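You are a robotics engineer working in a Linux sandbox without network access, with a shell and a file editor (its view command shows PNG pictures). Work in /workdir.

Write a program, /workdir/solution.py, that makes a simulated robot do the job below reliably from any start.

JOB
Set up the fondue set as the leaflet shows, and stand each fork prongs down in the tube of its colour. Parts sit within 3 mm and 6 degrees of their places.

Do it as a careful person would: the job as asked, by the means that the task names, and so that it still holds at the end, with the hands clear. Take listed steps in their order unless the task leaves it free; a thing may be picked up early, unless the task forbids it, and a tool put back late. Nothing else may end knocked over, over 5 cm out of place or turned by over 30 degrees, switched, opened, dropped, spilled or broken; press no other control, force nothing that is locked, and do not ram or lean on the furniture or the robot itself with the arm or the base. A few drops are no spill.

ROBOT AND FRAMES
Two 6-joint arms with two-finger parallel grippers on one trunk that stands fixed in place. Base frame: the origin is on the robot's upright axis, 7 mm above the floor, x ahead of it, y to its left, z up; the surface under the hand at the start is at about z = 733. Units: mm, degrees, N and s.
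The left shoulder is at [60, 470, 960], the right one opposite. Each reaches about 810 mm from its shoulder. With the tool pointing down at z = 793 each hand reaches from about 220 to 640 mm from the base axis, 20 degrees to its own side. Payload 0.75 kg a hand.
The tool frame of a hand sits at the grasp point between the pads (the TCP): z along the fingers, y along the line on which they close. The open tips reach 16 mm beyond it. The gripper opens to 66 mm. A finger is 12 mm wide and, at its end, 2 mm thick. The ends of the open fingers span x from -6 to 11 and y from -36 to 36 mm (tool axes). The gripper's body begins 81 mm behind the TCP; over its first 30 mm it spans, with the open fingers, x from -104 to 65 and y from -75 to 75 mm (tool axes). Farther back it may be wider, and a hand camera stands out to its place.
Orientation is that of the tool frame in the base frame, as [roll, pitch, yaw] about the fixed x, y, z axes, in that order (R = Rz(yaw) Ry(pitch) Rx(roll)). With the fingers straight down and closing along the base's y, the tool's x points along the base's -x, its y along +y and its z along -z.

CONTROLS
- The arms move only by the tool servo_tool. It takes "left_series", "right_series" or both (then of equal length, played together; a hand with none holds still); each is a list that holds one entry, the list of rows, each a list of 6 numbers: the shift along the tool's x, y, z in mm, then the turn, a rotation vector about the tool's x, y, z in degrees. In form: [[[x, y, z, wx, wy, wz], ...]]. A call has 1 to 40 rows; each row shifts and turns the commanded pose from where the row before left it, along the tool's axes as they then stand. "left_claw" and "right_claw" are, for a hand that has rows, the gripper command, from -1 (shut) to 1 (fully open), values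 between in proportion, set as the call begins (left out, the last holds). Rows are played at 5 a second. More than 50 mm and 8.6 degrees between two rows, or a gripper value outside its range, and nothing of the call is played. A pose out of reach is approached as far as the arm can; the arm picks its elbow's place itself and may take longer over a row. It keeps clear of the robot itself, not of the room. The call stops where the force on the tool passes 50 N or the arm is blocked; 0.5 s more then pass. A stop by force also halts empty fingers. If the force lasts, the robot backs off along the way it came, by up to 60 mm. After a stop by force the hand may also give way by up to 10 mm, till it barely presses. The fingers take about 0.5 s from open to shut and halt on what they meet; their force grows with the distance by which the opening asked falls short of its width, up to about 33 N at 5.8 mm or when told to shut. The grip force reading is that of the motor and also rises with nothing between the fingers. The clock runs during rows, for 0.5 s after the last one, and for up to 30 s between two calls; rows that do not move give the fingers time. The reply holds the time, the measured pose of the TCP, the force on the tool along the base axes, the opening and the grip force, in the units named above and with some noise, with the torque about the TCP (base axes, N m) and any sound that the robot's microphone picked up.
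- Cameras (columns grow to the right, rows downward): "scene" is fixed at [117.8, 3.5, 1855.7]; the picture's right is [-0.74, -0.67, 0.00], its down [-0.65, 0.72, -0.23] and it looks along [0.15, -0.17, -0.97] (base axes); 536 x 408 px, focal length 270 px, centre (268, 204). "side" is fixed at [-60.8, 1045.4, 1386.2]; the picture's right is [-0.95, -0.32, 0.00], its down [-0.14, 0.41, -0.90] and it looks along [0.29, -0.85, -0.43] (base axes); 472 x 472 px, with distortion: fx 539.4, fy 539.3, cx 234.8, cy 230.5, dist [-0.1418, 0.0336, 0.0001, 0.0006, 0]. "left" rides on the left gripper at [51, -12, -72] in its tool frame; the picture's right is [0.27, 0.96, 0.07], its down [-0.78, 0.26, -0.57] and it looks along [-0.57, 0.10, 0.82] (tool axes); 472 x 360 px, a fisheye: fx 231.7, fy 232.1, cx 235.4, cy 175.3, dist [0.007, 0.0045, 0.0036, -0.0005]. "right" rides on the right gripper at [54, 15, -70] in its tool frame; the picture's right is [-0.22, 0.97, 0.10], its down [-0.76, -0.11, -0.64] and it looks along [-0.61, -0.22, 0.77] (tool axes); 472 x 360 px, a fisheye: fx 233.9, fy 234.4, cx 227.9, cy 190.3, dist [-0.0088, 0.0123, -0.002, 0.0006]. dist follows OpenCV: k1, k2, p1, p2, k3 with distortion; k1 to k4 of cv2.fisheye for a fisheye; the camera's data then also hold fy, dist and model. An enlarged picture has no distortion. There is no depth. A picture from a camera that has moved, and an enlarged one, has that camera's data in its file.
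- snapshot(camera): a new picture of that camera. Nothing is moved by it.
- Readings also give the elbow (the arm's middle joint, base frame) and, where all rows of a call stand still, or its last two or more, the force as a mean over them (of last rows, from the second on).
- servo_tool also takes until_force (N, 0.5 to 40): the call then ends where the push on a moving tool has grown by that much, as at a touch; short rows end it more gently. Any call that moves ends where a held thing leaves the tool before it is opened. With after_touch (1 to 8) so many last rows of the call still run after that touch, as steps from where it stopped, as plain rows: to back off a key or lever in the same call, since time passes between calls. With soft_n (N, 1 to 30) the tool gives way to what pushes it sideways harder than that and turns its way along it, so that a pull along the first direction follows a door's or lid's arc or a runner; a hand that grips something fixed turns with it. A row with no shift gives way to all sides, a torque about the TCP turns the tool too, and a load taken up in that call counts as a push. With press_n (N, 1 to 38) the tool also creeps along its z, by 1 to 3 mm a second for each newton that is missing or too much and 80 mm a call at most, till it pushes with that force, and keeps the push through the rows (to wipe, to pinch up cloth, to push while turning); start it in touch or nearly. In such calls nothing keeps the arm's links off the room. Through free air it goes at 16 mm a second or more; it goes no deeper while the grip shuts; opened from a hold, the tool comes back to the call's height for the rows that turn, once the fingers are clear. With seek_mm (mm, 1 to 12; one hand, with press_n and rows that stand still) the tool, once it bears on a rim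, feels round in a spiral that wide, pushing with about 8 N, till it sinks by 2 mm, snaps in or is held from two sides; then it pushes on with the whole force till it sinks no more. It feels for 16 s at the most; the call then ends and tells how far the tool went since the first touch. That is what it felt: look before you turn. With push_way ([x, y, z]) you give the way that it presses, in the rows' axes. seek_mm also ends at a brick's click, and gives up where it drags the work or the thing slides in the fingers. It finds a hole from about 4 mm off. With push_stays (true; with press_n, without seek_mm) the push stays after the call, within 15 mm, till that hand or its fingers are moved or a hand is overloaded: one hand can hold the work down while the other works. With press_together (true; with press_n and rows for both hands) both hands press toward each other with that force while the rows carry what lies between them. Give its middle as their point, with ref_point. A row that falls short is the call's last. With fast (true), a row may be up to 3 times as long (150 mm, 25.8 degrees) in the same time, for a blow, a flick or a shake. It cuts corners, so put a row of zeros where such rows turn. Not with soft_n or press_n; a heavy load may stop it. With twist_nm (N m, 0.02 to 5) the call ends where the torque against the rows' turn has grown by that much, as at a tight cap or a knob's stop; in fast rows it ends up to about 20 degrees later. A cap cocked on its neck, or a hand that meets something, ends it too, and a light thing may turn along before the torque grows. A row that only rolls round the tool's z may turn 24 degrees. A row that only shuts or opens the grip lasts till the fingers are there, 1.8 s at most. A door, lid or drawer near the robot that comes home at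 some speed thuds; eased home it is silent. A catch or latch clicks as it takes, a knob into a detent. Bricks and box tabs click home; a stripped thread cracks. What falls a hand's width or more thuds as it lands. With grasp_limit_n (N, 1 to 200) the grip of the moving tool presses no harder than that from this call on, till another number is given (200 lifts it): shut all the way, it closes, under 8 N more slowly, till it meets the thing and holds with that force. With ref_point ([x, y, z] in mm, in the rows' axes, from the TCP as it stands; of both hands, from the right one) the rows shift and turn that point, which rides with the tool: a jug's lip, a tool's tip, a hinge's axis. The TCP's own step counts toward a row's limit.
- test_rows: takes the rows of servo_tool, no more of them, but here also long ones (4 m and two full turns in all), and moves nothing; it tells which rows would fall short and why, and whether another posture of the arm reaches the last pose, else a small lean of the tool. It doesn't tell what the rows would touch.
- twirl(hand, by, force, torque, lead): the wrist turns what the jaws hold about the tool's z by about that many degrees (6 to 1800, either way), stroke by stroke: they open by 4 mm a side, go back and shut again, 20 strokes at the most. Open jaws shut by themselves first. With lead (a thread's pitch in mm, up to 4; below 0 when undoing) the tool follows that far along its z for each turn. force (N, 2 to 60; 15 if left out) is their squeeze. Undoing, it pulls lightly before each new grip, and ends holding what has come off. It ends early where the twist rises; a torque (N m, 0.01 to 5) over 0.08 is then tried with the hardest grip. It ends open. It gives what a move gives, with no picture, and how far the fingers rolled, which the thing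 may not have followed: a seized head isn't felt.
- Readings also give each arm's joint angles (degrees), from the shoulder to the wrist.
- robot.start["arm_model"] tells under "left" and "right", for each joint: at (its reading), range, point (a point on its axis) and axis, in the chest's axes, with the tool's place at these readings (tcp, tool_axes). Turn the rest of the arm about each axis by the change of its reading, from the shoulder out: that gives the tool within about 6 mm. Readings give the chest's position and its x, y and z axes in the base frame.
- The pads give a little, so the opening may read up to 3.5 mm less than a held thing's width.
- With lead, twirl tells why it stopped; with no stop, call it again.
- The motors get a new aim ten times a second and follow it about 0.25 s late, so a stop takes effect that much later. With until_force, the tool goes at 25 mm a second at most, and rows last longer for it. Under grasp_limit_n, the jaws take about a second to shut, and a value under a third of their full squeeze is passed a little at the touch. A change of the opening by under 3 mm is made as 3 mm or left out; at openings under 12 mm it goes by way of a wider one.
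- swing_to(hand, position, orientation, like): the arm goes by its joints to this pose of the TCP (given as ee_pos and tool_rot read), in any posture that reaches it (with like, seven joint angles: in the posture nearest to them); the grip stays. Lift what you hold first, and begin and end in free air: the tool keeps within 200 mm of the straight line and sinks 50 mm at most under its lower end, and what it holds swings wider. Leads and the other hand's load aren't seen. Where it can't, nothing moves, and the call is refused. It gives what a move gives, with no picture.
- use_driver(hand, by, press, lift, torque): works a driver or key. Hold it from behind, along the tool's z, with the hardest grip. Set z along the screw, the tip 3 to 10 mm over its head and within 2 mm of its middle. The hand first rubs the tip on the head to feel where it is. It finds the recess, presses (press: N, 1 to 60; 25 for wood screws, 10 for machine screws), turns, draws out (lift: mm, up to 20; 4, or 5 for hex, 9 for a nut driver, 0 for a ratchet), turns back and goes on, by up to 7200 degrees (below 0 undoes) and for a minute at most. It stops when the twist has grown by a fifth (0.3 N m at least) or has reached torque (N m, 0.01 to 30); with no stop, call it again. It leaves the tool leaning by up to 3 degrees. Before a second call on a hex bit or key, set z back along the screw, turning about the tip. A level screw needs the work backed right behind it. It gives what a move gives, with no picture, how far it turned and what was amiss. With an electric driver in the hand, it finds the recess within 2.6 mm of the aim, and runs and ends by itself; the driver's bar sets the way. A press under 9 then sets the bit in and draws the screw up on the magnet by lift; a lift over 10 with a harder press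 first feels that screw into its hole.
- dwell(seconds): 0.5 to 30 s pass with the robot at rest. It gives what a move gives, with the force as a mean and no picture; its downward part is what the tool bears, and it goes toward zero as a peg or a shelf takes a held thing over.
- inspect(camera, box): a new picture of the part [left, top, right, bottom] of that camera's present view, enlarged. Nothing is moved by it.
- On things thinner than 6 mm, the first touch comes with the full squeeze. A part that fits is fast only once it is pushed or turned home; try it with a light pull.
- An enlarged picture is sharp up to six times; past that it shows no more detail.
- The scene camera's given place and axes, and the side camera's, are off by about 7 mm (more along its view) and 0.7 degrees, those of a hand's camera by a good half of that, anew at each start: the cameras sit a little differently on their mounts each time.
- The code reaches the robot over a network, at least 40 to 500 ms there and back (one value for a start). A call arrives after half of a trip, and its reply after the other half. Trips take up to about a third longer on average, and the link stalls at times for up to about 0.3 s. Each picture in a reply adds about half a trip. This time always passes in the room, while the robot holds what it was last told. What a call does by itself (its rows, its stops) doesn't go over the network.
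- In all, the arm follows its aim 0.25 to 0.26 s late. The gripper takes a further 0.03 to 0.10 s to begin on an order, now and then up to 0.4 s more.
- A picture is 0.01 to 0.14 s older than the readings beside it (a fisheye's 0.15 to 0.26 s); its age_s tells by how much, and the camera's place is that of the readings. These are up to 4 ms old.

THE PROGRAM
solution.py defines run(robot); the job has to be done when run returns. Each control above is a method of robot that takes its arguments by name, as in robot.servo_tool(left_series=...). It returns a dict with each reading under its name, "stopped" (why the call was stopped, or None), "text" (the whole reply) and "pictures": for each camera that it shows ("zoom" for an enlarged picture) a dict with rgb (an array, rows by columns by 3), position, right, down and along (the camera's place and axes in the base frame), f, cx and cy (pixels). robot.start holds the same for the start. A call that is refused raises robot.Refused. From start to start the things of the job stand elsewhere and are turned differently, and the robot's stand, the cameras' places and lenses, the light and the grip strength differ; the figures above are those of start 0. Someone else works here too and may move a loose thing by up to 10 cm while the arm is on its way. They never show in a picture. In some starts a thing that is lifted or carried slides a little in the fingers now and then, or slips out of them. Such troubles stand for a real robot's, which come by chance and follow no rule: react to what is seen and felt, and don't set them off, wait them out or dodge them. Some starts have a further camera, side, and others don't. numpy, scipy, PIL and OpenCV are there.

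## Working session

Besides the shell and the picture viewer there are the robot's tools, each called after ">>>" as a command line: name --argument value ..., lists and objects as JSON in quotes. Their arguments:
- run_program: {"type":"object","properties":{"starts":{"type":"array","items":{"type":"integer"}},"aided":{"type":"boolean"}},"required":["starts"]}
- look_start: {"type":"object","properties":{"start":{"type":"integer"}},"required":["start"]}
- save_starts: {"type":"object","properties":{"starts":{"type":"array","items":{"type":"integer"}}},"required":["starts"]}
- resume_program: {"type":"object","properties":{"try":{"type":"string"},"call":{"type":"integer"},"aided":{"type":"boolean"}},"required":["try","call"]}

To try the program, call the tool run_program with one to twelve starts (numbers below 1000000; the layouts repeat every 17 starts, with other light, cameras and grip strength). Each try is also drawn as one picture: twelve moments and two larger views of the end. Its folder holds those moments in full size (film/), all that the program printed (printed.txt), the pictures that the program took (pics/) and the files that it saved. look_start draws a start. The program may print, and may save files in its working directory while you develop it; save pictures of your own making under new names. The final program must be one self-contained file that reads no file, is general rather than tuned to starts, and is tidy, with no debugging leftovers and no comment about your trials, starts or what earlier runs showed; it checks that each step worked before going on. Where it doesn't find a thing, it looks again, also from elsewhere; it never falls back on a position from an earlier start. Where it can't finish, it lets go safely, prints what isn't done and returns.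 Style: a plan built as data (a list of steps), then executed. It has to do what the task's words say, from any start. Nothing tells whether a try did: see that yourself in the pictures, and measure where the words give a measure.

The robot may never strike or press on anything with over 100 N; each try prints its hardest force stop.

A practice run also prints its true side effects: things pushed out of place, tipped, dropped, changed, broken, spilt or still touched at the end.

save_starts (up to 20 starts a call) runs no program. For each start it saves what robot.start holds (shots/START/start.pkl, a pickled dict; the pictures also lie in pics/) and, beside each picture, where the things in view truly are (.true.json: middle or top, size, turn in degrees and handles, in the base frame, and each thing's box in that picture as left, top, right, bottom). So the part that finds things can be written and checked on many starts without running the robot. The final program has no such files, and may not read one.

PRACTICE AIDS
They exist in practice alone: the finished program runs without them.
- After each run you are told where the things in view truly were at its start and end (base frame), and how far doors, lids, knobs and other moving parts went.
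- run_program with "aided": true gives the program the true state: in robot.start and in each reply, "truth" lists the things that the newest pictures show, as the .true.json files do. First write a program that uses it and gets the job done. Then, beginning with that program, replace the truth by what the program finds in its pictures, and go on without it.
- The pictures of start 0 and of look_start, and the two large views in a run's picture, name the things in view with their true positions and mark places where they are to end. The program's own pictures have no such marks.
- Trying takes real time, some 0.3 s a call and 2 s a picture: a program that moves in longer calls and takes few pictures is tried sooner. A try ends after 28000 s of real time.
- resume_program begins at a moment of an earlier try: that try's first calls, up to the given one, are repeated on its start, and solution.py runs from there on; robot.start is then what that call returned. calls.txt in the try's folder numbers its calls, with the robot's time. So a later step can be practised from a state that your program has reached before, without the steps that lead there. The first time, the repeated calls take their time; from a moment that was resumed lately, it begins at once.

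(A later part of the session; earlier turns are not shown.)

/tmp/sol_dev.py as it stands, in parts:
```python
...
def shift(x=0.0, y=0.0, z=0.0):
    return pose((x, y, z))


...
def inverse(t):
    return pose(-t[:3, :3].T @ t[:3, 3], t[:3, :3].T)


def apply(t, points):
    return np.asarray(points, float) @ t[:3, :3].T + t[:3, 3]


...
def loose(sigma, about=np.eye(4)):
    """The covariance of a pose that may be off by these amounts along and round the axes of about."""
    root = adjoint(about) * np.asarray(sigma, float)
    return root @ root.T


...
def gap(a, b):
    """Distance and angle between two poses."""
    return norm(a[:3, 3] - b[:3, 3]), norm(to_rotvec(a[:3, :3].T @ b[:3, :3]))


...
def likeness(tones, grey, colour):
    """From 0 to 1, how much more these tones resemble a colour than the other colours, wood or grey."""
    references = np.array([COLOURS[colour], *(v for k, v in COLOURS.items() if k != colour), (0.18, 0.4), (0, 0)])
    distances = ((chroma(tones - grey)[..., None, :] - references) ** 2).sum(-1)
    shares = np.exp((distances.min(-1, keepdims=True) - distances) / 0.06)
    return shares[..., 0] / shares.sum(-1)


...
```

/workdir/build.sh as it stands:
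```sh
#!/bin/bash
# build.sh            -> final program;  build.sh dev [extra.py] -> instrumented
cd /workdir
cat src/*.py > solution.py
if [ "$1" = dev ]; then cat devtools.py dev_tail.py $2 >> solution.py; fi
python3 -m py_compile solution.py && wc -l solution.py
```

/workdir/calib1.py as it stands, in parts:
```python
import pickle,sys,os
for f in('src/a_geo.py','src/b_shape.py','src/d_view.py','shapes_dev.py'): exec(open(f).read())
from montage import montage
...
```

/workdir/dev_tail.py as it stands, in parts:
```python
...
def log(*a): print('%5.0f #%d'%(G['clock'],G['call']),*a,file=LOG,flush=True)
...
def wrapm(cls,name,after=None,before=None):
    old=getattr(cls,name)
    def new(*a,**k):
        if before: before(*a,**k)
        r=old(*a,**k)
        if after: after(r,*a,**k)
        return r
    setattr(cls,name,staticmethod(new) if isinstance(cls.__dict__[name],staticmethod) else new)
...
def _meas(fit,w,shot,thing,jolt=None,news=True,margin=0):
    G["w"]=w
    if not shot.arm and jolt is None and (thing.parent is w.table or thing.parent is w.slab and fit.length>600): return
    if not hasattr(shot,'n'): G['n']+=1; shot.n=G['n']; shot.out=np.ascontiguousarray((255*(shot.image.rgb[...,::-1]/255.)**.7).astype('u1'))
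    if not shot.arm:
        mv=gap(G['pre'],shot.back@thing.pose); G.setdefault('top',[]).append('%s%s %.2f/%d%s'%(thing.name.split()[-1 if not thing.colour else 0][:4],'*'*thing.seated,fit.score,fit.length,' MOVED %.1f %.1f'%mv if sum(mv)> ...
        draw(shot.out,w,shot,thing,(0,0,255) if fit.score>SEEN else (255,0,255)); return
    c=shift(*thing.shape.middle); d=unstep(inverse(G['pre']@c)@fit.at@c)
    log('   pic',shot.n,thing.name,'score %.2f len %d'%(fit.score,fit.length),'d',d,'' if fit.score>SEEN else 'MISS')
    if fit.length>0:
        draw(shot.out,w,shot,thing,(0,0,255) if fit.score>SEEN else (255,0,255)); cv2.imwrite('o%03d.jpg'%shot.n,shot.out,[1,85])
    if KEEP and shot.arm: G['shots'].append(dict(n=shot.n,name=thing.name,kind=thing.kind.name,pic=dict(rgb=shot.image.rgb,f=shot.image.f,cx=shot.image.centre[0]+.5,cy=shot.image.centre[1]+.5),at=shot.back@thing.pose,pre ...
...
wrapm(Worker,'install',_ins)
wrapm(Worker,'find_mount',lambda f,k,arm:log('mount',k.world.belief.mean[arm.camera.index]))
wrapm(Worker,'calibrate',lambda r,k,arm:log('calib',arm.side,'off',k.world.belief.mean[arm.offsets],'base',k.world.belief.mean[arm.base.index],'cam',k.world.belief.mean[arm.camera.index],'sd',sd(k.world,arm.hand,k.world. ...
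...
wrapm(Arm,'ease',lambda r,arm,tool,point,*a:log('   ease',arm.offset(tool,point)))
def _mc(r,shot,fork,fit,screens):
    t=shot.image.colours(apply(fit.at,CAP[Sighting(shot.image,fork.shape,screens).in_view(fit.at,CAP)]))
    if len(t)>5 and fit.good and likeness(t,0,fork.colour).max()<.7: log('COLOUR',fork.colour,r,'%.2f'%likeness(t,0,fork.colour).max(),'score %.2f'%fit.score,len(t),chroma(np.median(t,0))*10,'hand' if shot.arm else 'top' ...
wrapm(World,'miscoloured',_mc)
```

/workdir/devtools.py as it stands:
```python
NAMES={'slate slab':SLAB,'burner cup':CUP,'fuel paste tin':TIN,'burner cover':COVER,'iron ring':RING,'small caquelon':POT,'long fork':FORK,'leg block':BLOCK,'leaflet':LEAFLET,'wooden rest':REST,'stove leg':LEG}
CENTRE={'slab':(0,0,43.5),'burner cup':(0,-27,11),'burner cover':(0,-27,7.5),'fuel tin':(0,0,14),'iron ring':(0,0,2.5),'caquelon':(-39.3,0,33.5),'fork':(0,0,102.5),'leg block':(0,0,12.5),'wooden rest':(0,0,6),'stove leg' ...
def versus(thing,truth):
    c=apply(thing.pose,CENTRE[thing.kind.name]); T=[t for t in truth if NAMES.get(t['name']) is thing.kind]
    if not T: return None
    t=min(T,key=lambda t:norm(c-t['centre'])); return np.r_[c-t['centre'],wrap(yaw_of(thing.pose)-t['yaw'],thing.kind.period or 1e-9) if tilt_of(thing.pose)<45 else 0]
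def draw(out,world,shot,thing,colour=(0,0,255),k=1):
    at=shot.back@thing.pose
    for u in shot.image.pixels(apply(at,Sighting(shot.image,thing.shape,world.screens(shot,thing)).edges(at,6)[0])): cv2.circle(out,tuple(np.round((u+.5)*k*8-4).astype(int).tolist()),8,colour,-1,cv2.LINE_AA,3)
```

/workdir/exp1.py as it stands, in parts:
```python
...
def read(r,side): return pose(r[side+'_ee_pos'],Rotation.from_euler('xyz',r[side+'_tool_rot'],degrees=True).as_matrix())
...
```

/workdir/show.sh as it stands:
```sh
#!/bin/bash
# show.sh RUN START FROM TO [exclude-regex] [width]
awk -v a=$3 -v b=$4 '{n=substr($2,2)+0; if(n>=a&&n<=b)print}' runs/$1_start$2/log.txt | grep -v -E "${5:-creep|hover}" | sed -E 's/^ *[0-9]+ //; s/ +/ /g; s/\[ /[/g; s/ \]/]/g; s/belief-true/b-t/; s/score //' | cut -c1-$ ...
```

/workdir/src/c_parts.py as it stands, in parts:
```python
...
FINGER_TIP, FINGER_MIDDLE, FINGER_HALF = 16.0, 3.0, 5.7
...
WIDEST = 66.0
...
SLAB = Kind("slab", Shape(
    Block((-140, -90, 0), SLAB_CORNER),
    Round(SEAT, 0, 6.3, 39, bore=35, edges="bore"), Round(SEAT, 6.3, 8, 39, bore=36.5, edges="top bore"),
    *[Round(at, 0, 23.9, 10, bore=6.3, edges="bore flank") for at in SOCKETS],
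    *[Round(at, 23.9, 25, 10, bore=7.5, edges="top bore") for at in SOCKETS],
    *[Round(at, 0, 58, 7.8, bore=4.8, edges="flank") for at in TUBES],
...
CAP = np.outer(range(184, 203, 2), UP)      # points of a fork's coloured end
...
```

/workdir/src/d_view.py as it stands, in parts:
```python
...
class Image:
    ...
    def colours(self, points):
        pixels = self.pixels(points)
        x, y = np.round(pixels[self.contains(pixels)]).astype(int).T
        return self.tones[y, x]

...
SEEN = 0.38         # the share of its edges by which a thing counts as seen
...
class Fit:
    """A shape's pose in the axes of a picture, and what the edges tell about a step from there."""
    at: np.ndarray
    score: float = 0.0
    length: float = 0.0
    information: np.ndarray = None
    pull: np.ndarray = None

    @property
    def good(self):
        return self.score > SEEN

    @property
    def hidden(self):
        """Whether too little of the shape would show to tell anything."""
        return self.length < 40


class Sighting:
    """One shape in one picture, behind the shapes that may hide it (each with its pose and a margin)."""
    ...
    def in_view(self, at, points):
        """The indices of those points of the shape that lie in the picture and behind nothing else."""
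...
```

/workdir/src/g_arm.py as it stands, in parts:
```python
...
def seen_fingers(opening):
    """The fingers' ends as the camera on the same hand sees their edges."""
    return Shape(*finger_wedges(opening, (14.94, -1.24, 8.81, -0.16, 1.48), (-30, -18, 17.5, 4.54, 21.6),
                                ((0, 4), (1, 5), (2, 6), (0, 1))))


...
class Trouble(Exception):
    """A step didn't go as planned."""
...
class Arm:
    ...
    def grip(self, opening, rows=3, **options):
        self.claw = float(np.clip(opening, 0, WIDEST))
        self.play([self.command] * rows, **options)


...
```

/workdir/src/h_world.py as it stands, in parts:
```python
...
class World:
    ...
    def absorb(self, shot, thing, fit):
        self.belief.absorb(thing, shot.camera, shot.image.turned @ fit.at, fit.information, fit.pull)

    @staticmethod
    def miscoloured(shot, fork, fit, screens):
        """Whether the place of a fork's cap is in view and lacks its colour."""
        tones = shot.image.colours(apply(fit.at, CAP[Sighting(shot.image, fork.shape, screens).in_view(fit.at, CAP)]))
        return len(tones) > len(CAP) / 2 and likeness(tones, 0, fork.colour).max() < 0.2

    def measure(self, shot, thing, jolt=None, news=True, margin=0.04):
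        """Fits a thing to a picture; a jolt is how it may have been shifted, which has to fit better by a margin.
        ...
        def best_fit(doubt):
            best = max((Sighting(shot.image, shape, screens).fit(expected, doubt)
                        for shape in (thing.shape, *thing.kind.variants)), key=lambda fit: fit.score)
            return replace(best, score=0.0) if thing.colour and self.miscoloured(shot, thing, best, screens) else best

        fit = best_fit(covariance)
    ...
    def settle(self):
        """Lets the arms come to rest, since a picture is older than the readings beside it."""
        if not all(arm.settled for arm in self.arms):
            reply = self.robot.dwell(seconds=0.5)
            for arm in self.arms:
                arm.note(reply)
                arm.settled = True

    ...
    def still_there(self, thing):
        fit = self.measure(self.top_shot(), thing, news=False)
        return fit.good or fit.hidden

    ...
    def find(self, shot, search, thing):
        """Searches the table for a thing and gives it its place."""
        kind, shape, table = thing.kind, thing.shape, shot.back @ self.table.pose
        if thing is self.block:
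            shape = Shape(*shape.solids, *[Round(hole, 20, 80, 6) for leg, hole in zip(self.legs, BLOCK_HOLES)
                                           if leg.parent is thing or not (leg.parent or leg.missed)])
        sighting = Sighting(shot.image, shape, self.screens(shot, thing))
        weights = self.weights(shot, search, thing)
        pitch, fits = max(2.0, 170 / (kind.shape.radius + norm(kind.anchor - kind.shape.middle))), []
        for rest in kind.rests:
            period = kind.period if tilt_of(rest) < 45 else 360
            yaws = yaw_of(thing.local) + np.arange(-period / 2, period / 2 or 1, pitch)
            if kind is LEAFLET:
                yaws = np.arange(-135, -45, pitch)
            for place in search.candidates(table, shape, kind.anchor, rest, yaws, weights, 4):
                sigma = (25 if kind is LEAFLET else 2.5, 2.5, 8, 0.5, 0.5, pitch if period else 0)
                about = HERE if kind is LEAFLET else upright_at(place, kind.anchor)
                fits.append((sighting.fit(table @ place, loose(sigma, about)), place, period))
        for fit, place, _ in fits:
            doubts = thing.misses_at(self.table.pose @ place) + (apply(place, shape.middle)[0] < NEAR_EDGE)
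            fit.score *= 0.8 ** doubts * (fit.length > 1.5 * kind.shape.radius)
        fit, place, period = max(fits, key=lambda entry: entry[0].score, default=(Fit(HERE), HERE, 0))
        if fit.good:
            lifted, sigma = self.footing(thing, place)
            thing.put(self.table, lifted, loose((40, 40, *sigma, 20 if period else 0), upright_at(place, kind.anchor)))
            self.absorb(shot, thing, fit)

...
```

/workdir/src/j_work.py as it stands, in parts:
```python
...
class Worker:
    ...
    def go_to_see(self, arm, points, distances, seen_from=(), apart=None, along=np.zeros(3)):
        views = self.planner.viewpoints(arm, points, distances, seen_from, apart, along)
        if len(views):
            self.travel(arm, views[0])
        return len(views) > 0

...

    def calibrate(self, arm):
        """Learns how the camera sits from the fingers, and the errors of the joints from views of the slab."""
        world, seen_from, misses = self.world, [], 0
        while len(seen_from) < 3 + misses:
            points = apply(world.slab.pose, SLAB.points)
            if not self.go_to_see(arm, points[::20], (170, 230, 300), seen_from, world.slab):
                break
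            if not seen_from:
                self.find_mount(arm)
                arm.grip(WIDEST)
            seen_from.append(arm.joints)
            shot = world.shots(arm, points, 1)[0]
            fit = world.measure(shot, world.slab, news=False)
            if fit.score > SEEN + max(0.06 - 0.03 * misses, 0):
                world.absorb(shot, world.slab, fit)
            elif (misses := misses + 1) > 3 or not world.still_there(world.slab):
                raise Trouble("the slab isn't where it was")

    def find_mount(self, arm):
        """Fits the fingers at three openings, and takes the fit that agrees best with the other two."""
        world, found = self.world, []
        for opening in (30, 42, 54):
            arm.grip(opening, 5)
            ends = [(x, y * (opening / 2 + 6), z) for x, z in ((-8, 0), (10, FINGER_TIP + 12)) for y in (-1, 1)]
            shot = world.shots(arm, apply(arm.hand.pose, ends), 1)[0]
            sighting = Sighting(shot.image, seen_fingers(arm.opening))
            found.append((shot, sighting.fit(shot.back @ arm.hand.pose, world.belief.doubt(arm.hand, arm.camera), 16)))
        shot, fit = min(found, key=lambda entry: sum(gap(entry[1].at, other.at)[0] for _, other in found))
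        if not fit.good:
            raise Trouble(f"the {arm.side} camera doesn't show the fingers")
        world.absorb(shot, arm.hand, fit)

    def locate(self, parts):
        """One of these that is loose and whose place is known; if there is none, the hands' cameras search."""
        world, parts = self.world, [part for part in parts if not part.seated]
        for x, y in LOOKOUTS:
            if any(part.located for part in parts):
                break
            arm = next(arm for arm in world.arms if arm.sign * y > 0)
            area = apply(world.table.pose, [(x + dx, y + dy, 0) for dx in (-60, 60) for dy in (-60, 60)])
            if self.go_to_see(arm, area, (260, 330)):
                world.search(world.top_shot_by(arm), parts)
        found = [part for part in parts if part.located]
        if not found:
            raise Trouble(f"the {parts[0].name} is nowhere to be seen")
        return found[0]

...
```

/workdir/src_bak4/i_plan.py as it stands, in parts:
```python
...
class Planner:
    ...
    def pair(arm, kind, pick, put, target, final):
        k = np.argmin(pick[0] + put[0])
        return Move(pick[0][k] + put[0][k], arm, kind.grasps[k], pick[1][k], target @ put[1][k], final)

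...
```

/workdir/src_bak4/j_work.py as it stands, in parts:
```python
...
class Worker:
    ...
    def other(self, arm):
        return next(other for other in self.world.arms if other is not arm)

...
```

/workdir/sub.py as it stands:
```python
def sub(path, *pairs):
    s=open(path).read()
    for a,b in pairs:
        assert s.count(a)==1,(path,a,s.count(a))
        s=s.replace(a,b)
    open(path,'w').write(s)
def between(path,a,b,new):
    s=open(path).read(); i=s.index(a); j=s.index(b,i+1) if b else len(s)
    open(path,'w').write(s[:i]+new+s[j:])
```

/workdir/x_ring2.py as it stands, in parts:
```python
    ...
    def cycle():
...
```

View /tmp/m.png

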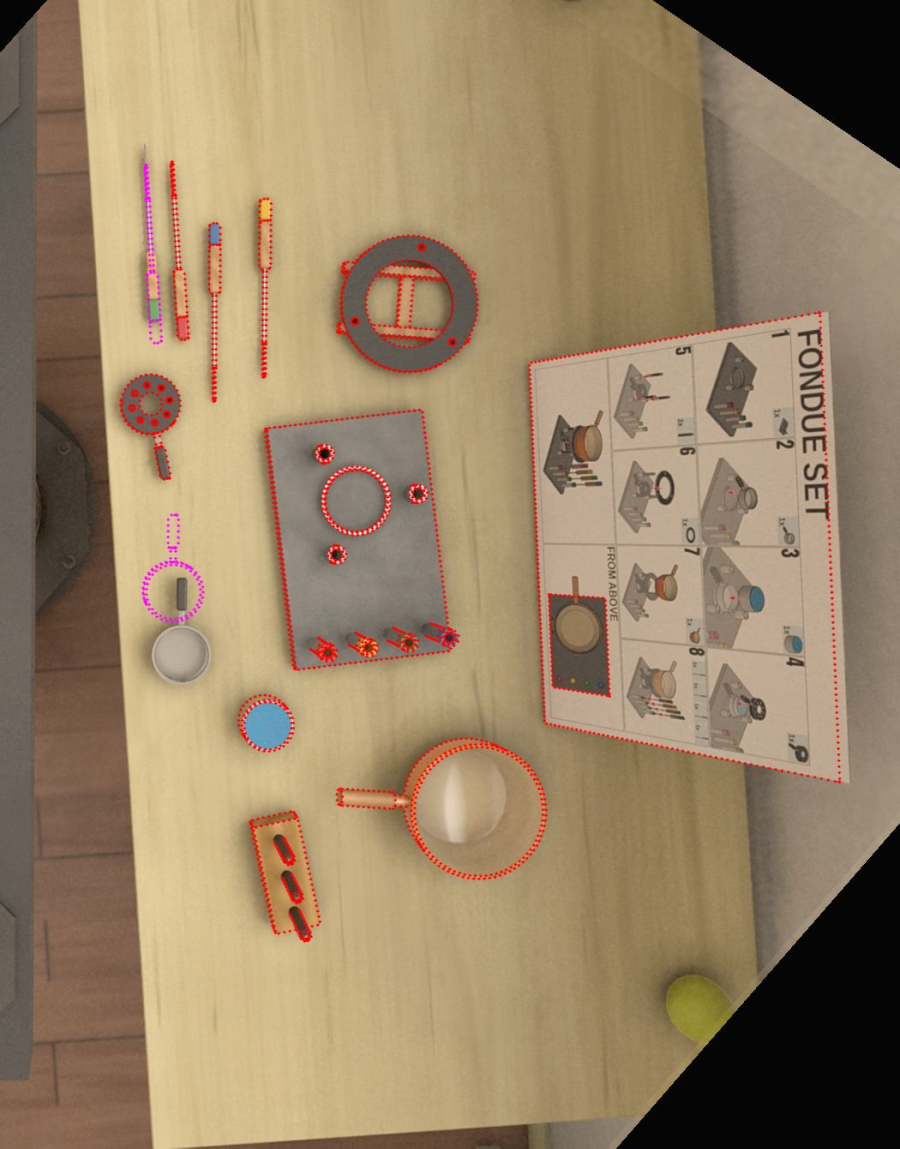

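```bash
cd /workdir && python - <<'E'
from sub import sub
sub('src/d_view.py',
("""    pull: np.ndarray = None

    @property
    def good(self):
        return self.score > SEEN
""","""    pull: np.ndarray = None
    needed: float = SEEN

    @property
    def good(self):
        return self.score > self.needed
"""))
sub('src/h_world.py',
('''    def miscoloured(shot, fork, fit, screens):
        """Whether the place of a fork's cap is in view and lacks its colour."""
        tones = shot.image.colours(apply(fit.at, CAP[Sighting(shot.image, fork.shape, screens).in_view(fit.at, CAP)]))
        return len(tones) > len(CAP) / 2 and likeness(tones, 0, fork.colour).max() < 0.2
''','''    def by_colour(shot, thing, fit, screens):
        """A fork's fit is void if the place of its cap lacks the colour, and needs fewer edges if all of it has it."""
        cap = CAP[Sighting(shot.image, thing.shape, screens).in_view(fit.at, CAP)] if thing.colour else ()
        if len(cap) <= len(CAP) / 2:
            return fit
        shares = likeness(shot.image.colours(apply(fit.at, cap)), 0, thing.colour)
        return replace(fit, score=fit.score * (shares.max() > 0.2), needed=SEEN * (0.7 if shares.min() > 0.2 else 1))
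'''),
("""            return replace(best, score=0.0) if thing.colour and self.miscoloured(shot, thing, best, screens) else best
""","""            return self.by_colour(shot, thing, best, screens)
"""),
("""                fits.append((sighting.fit(table @ place, loose(sigma, about)), place, period))
""","""                fit = sighting.fit(table @ place, loose(sigma, about))
                fits.append((self.by_colour(shot, thing, fit, sighting.screens), place, period))
"""))
s=open('src/j_work.py').read()
a,b=s.index("    def calibrate(self, arm):"),s.index("    def locate(self, parts):")
s=s[:a]+'''    def calibrate(self, arm):
        """Learns how the camera sits from the fingers, and the errors of the joints from views of the slab."""
        world, seen_from, misses, mounted = self.world, [], 0, False
        while len(seen_from) < 3 + misses:
            points = apply(world.slab.pose, SLAB.points)
            if not self.go_to_see(arm, points[::20], (170, 230, 300), seen_from, world.slab):
                break
            mounted = mounted or self.find_mount(arm)
            seen_from.append(arm.joints)
            shot = world.shots(arm, points, 1)[0]
            fit = world.measure(shot, world.slab, news=False)
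            if mounted and fit.score > SEEN + max(0.06 - 0.03 * misses, 0):
                world.absorb(shot, world.slab, fit)
            elif (misses := misses + 1) > 3 or not world.still_there(world.slab):
                raise Trouble(f"the {arm.side} camera doesn't show the {'slab' if mounted else 'fingers'}")

    def find_mount(self, arm):
        """Seeks the fingers at many distances from their camera; tells whether one pose fits at three openings."""
        world, shots, sightings = self.world, [], []
        for opening in (30, 42, 54):
            arm.grip(opening, 5)
            ends = [(x, y * (opening / 2 + 10), z) for x, z in ((-8, 0), (10, FINGER_TIP + 12)) for y in (-1, 1)]
            shots += world.shots(arm, apply(arm.hand.pose, ends), 1)
            sightings.append(Sighting(shots[-1].image, seen_fingers(arm.opening)))
        arm.grip(WIDEST)
        expected, doubt = inverse(arm.camera.local), world.belief.doubt(arm.hand, arm.camera)
        layer = loose((4, 4, 1, 0.4, 0.4, 0.4), arm.camera.local)
        starts = [sighting.fit(shift(z=depth) @ expected, layer, 2).at
                  for depth, sighting in zip(np.linspace(-21, 21, 29), itertools.cycle(sightings))]
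        fits = max(([sighting.settle(start, expected, doubt, 3.5) for sighting in sightings] for start in starts),
                   key=lambda fits: sum(fit.score for fit in fits))
        if np.mean([fit.score for fit in fits]) < SEEN + 0.1:
            return False
        shot, fit = min(zip(shots, fits), key=lambda pair: sum(gap(pair[1].at, other.at)[0] for other in fits))
        world.absorb(shot, arm.hand, fit)
        return True

'''+s[b:]
open('src/j_work.py','w').write(s)
d=open('dev_tail.py').read()
a=d.index("def _mc(")
d=d[:a]+'''def _mc(r,shot,fork,fit,screens):
    if fit.good!=r.good: log('COLOUR',fork.colour,r.good,'score %.2f'%fit.score,'hand' if shot.arm else 'top')
wrapm(World,'by_colour',_mc)
'''
d=d.replace("'' if fit.score>SEEN else 'MISS'","'' if fit.good else 'MISS'").replace("if fit.score>SEEN else (255,0,255)","if fit.good else (255,0,255)").replace("log('mount',k.world","log('mount' if f else 'NOMOUNT',k.world")
open('dev_tail.py','w').write(d)
E
awk 'length>120' src/*.py; grep -n "SEEN" src/*.py; ./show.sh 055 96 605 640 "creep|hover|straight|survey" 130 | head -30; ./show.sh 055 101 835 854 "pic" 110 | head -16
```

```text
src/d_view.py:73:SEEN = 0.38         # the share of its edges by which a thing counts as seen
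src/d_view.py:128:    needed: float = SEEN
src/h_world.py:66:        return replace(fit, score=fit.score * (shares.max() > 0.2), needed=SEEN * (0.7 if shares.min() > 0.2 else 1))
src/j_work.py:115:            if mounted and fit.score > SEEN + max(0.06 - 0.03 * misses, 0):
src/j_work.py:135:        if np.mean([fit.score for fit in fits]) < SEEN + 0.1:
src/j_work.py:382:            disputed = any(fit.score < SEEN / 2 and not fit.hidden for fit in fits) and not seen_from
#609 pic 149 caquelon 0.57 len 254 d [-0.1 -0. 0.5 0.2 0. -0.] 
#609 pic 150 caquelon 0.63 len 399 d [0.1 0. -0.1 -0. 0. -0.1] 
#609 caquelon tilt 0.3 true [283.1 62.1 33.5] yaw 139 tilt 0 b-t [-0.4 1.3 0.2]
#613 sink [2.8 0.5 -0.4]
#614 grip 0 -> 4.8 30.1
#614 HOIST [-14.9 -1.7 0.] burden 1.9
#618 pic 151 caquelon 0.36 len 168 d [-1. 1.3 -1. 0.7 -0.6 -0.8] MISS
#618 pic 152 caquelon 0.34 len 559 d [0.2 1.5 -1.9 1.1 -0. -0.4] MISS
#618 caquelon tilt 0.4 true [284.9 51. 81.5] yaw 138 tilt 1 b-t [0.5 2.5 3.3]
#620 pic 153 caquelon 0.37 len 926 d [0.1 1.5 -1.9 1. -0.1 -0.4] MISS
#620 pic 154 caquelon 0.36 len 181 d [-0.8 1.4 -1.1 0.8 -0.6 -0.7] MISS
#620 caquelon tilt 0.4 true [284.9 51. 81.5] yaw 138 tilt 1 b-t [0.5 2.5 3.3]
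#622 pic 155 caquelon 0.36 len 926 d [0.2 1.4 -1.8 1. -0.2 -0.4] MISS
#622 pic 156 caquelon 0.35 len 181 d [-0.8 1.4 -1.1 0.9 -0.6 -0.7] MISS
#622 caquelon tilt 0.4 true [284.9 51. 81.5] yaw 138 tilt 1 b-t [0.5 2.5 3.3]
#622 TROUBLE the caquelon doesn't sit in the hand as it should
#623 travel right err [-0.5 -2.3 -0.9] q [4 30 102 55 42 -111] open 5.0
#626 pic 157 caquelon 0.43 len 930 d [0.1 1.5 -2.1 1.2 -0.1 -0.5] 
#626 pic 158 caquelon 0.43 len 181 d [-1.2 0.1 1.1 -0.4 -0.1 -0.9] 
#626 caquelon tilt 1.1 true [287.6 -23. 63.5] yaw 150 tilt 1 b-t [1.2 0.4 2.5]
#633 sink [2.6 -1. 2.]
#634 grip 17.0 -> 16.8 0.2
#638 pic 159 caquelon 0.61 len 397 d [0.6 0. 0.9 0. 0.3 0.] 
#638 pic 160 caquelon 0.57 len 1041 d [0.1 -0.1 -0.2 -0.1 0.1 1.] 
#638 caquelon tilt 0.3 true [286.7 -17. 33.5] yaw 151 tilt 0 b-t [0.3 1.7 0.4]
#835 travel left err [-3.2 -1.7 -0.1] q [-59 48 67 1 65 -119] open 11.1
#838 green fork tilt 88.4 true [-73.9 -270.8 38.5] yaw -179 tilt 88 b-t [-2.5 0.8 -0.6] inhand [-154.5 0.2 13.
#839 creep err [-3.6 0.7 -0.9] 1.0 sl 0+0+-0 open 11.1
#840 creep err [-1.7 2.4 -1.6] 0.2 sl 0+-++- open 11.1
#841 creep err [0.9 0.3 2.4] 0.7 sl 0-0+-0 open 11.1
#842 creep err [-0.1 0.1 -1.6] 0.6 sl 0+0--+ open 11.1
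#843 creep err [-1. 0.3 1.8] 0.5 sl 0-0++- open 11.1
#844 creep err [-1. 1. -0.6] 0.9 sl 0+0+-- open 11.1
#844 hover 8 [-1. 1. 7.4]
#845 creep err [-1.3 1.4 -0.5] 1.1 sl 0+0+-- open 11.1
#846 creep err [-0.9 1.3 2.3] 1.2 sl 0+0+-0 open 11.1
#847 creep err [-0.7 1. 2.3] 1.2 sl 0+0+-+ open 11.1
#848 creep err [0.2 0.3 4.5] 1.6 sl 0+00-+ open 11.1
#849 sink [0.2 0.2 1.]
#850 grip 23.1 -> 23.1 0.0
#851 straight err [-0.6 -0.6 0.8] 0.1 open 23.1
```

```bash
cd /workdir && python - <<'E'
from sub import sub
sub('src/h_world.py',
("""        shares = likeness(shot.image.colours(apply(fit.at, cap)), 0, thing.colour)
        return replace(fit, score=fit.score * (shares.max() > 0.2), needed=SEEN * (0.7 if shares.min() > 0.2 else 1))
""","""        share = np.mean(likeness(shot.image.colours(apply(fit.at, cap)), 0, thing.colour) > 0.2)
        return replace(fit, score=fit.score if share else 0.0, needed=0.7 * SEEN if share > 0.75 else SEEN)
"""),("and needs fewer edges if all of it has it.","and needs fewer edges if most has it."))
E
./build.sh dev; ls shots | wc -l; ls shots | sort -n | tr '\n' ' '; echo; cat t_top.py | head -40
```

```text
2646 solution.py
17
0 1 2 3 4 5 6 7 8 9 10 11 12 13 14 15 16 
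exec(open('dev.py').read())
import truth
ims=[]
for s in (7,9,14,15):
    d=pickle.load(open(f'runs/009_start{s}/log.pkl','rb')); sc=d['start']['pictures']['scene']
    class R: start=d['start']
    w=World(R); t=time.time(); shot=Shot(join_tiles(sc,d['tiles'],w.overhead.pose,733),w.overhead)
    ab=w.absorb; S=[]
    w.absorb=lambda sh,th,f:(S.append('%s %.2f/%d'%(th.name,f.score,f.length)),ab(sh,th,f))
    w.survey(shot); print(s,time.time()-t,w.table.pose[2,3],S,[(k,v[1,3]) for k,v in w.tube_colours(shot).items()])
    out=shot.image.rgb[...,::-1].copy()
    for th in w.things:
        if th.located: draw(out,w,shot,th)
        else: print('   missing',th.name)
    print('  ',[np.round(versus(th,truth.things(s))).astype(int).tolist() for th in w.others() if versus(th,truth.things(s)) is not None])
    ims.append(np.ascontiguousarray(np.rot90(out)))
    if w.leaflet.located:
        g=np.stack(np.meshgrid(np.arange(-220,220,.5),np.arange(110,-10,-.5),[0]),-1)[:,:,0]
        u=shot.image.pixels(apply(shot.back@w.leaflet.pose@turn(0,62),g)); o=cv2.remap(shot.image.rgb[...,::-1].copy(),u.astype('f4'),None,cv2.INTER_CUBIC)
        cv2.rectangle(o,((59+220)*2,(110-82)*2),((168+220)*2,(110-13)*2),(0,0,255)); cv2.rectangle(o,(20,-5),(860,220),(0,0,255)); ims[-1]=o
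montage(ims,'v/m.png',2,880)
```

```bash
cd /workdir && ls && wc -l src/*.py solution.py && cat build.sh && ./build.sh dev && python -c "import ast;ast.parse(open('solution.py').read())" && df -h . | tail -1
```

```text
__pycache__
build.sh
calib1.py
calib2.py
calib3.py
calib4.py
calib5.py
calib6.py
calib7.py
cov.sh
cy.sh
cy2.sh
dev.py
dev_tail.py
devtools.py
exp1.py
exp2.py
exp_head.py
fin.sh
fing.py
fing2.py
fric.py
grip0.py
leaf.py
lg.sh
m.png
montage.py
of.sh
offers.py
ortho0.py
picks.py
pics
rawpic.py
runs
shapes_dev.py
shots
show.sh
solution.py
src
src_bak11
src_bak12
src_bak13
src_bak14
src_bak4
src_bak5
src_bak7
src_bak8
src_bak9
start0
sub.py
t2.py
t_a.py
t_bz.py
t_ce.py
t_cn.py
t_col.py
t_cv.py
t_df.py
t_div.py
t_dp.py
t_dr.py
t_edges.py
t_el.py
t_fd.py
t_fe.py
t_fk.py
t_fr.py
t_g.py
t_head.py
t_ho.py
t_hov.py
t_j.py
t_j2.py
t_lay.py
t_lift.py
t_lo.py
t_m2.py
t_m3.py
t_map.py
t_mem.py
t_mount.py
t_mv.py
t_plan.py
t_pot.py
t_q.py
t_q2.py
t_rd.py
t_ring.py
t_rp.py
t_rq.py
t_rr.py
t_rs.py
t_sat.py
t_sc.py
t_see.py
t_sl.py
t_ss.py
t_st.py
t_stop.py
t_sv.py
t_top.py
t_tq.py
t_tw.py
t_v.py
t_vis.py
t_why.py
tab.py
truth.py
v
x_8.py
x_carry.py
x_carry2.py
x_ctl.py
x_drag.py
x_flat.py
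x_force.py
x_fork.py
x_inj.py
x_keep.py
x_modes.py
x_mount.py
x_pot.py
x_probe.py
x_ring.py
x_ring2.py
x_str.py
x_sync.py
x_tip.py
x_views.py
   123 src/a_geo.py
   184 src/b_shape.py
   175 src/c_parts.py
   255 src/d_view.py
   102 src/e_belief.py
    97 src/f_top.py
   389 src/g_arm.py
   258 src/h_world.py
   355 src/i_plan.py
   506 src/j_work.py
    76 src/k_main.py
  2646 solution.py
  5166 total
#!/bin/bash
# build.sh            -> final program;  build.sh dev [extra.py] -> instrumented
cd /workdir
cat src/*.py > solution.py
if [ "$1" = dev ]; then cat devtools.py dev_tail.py $2 >> solution.py; fi
python3 -m py_compile solution.py && wc -l solution.py
2646 solution.py
/dev/vda        252G  8.4G   73G  11% /
```

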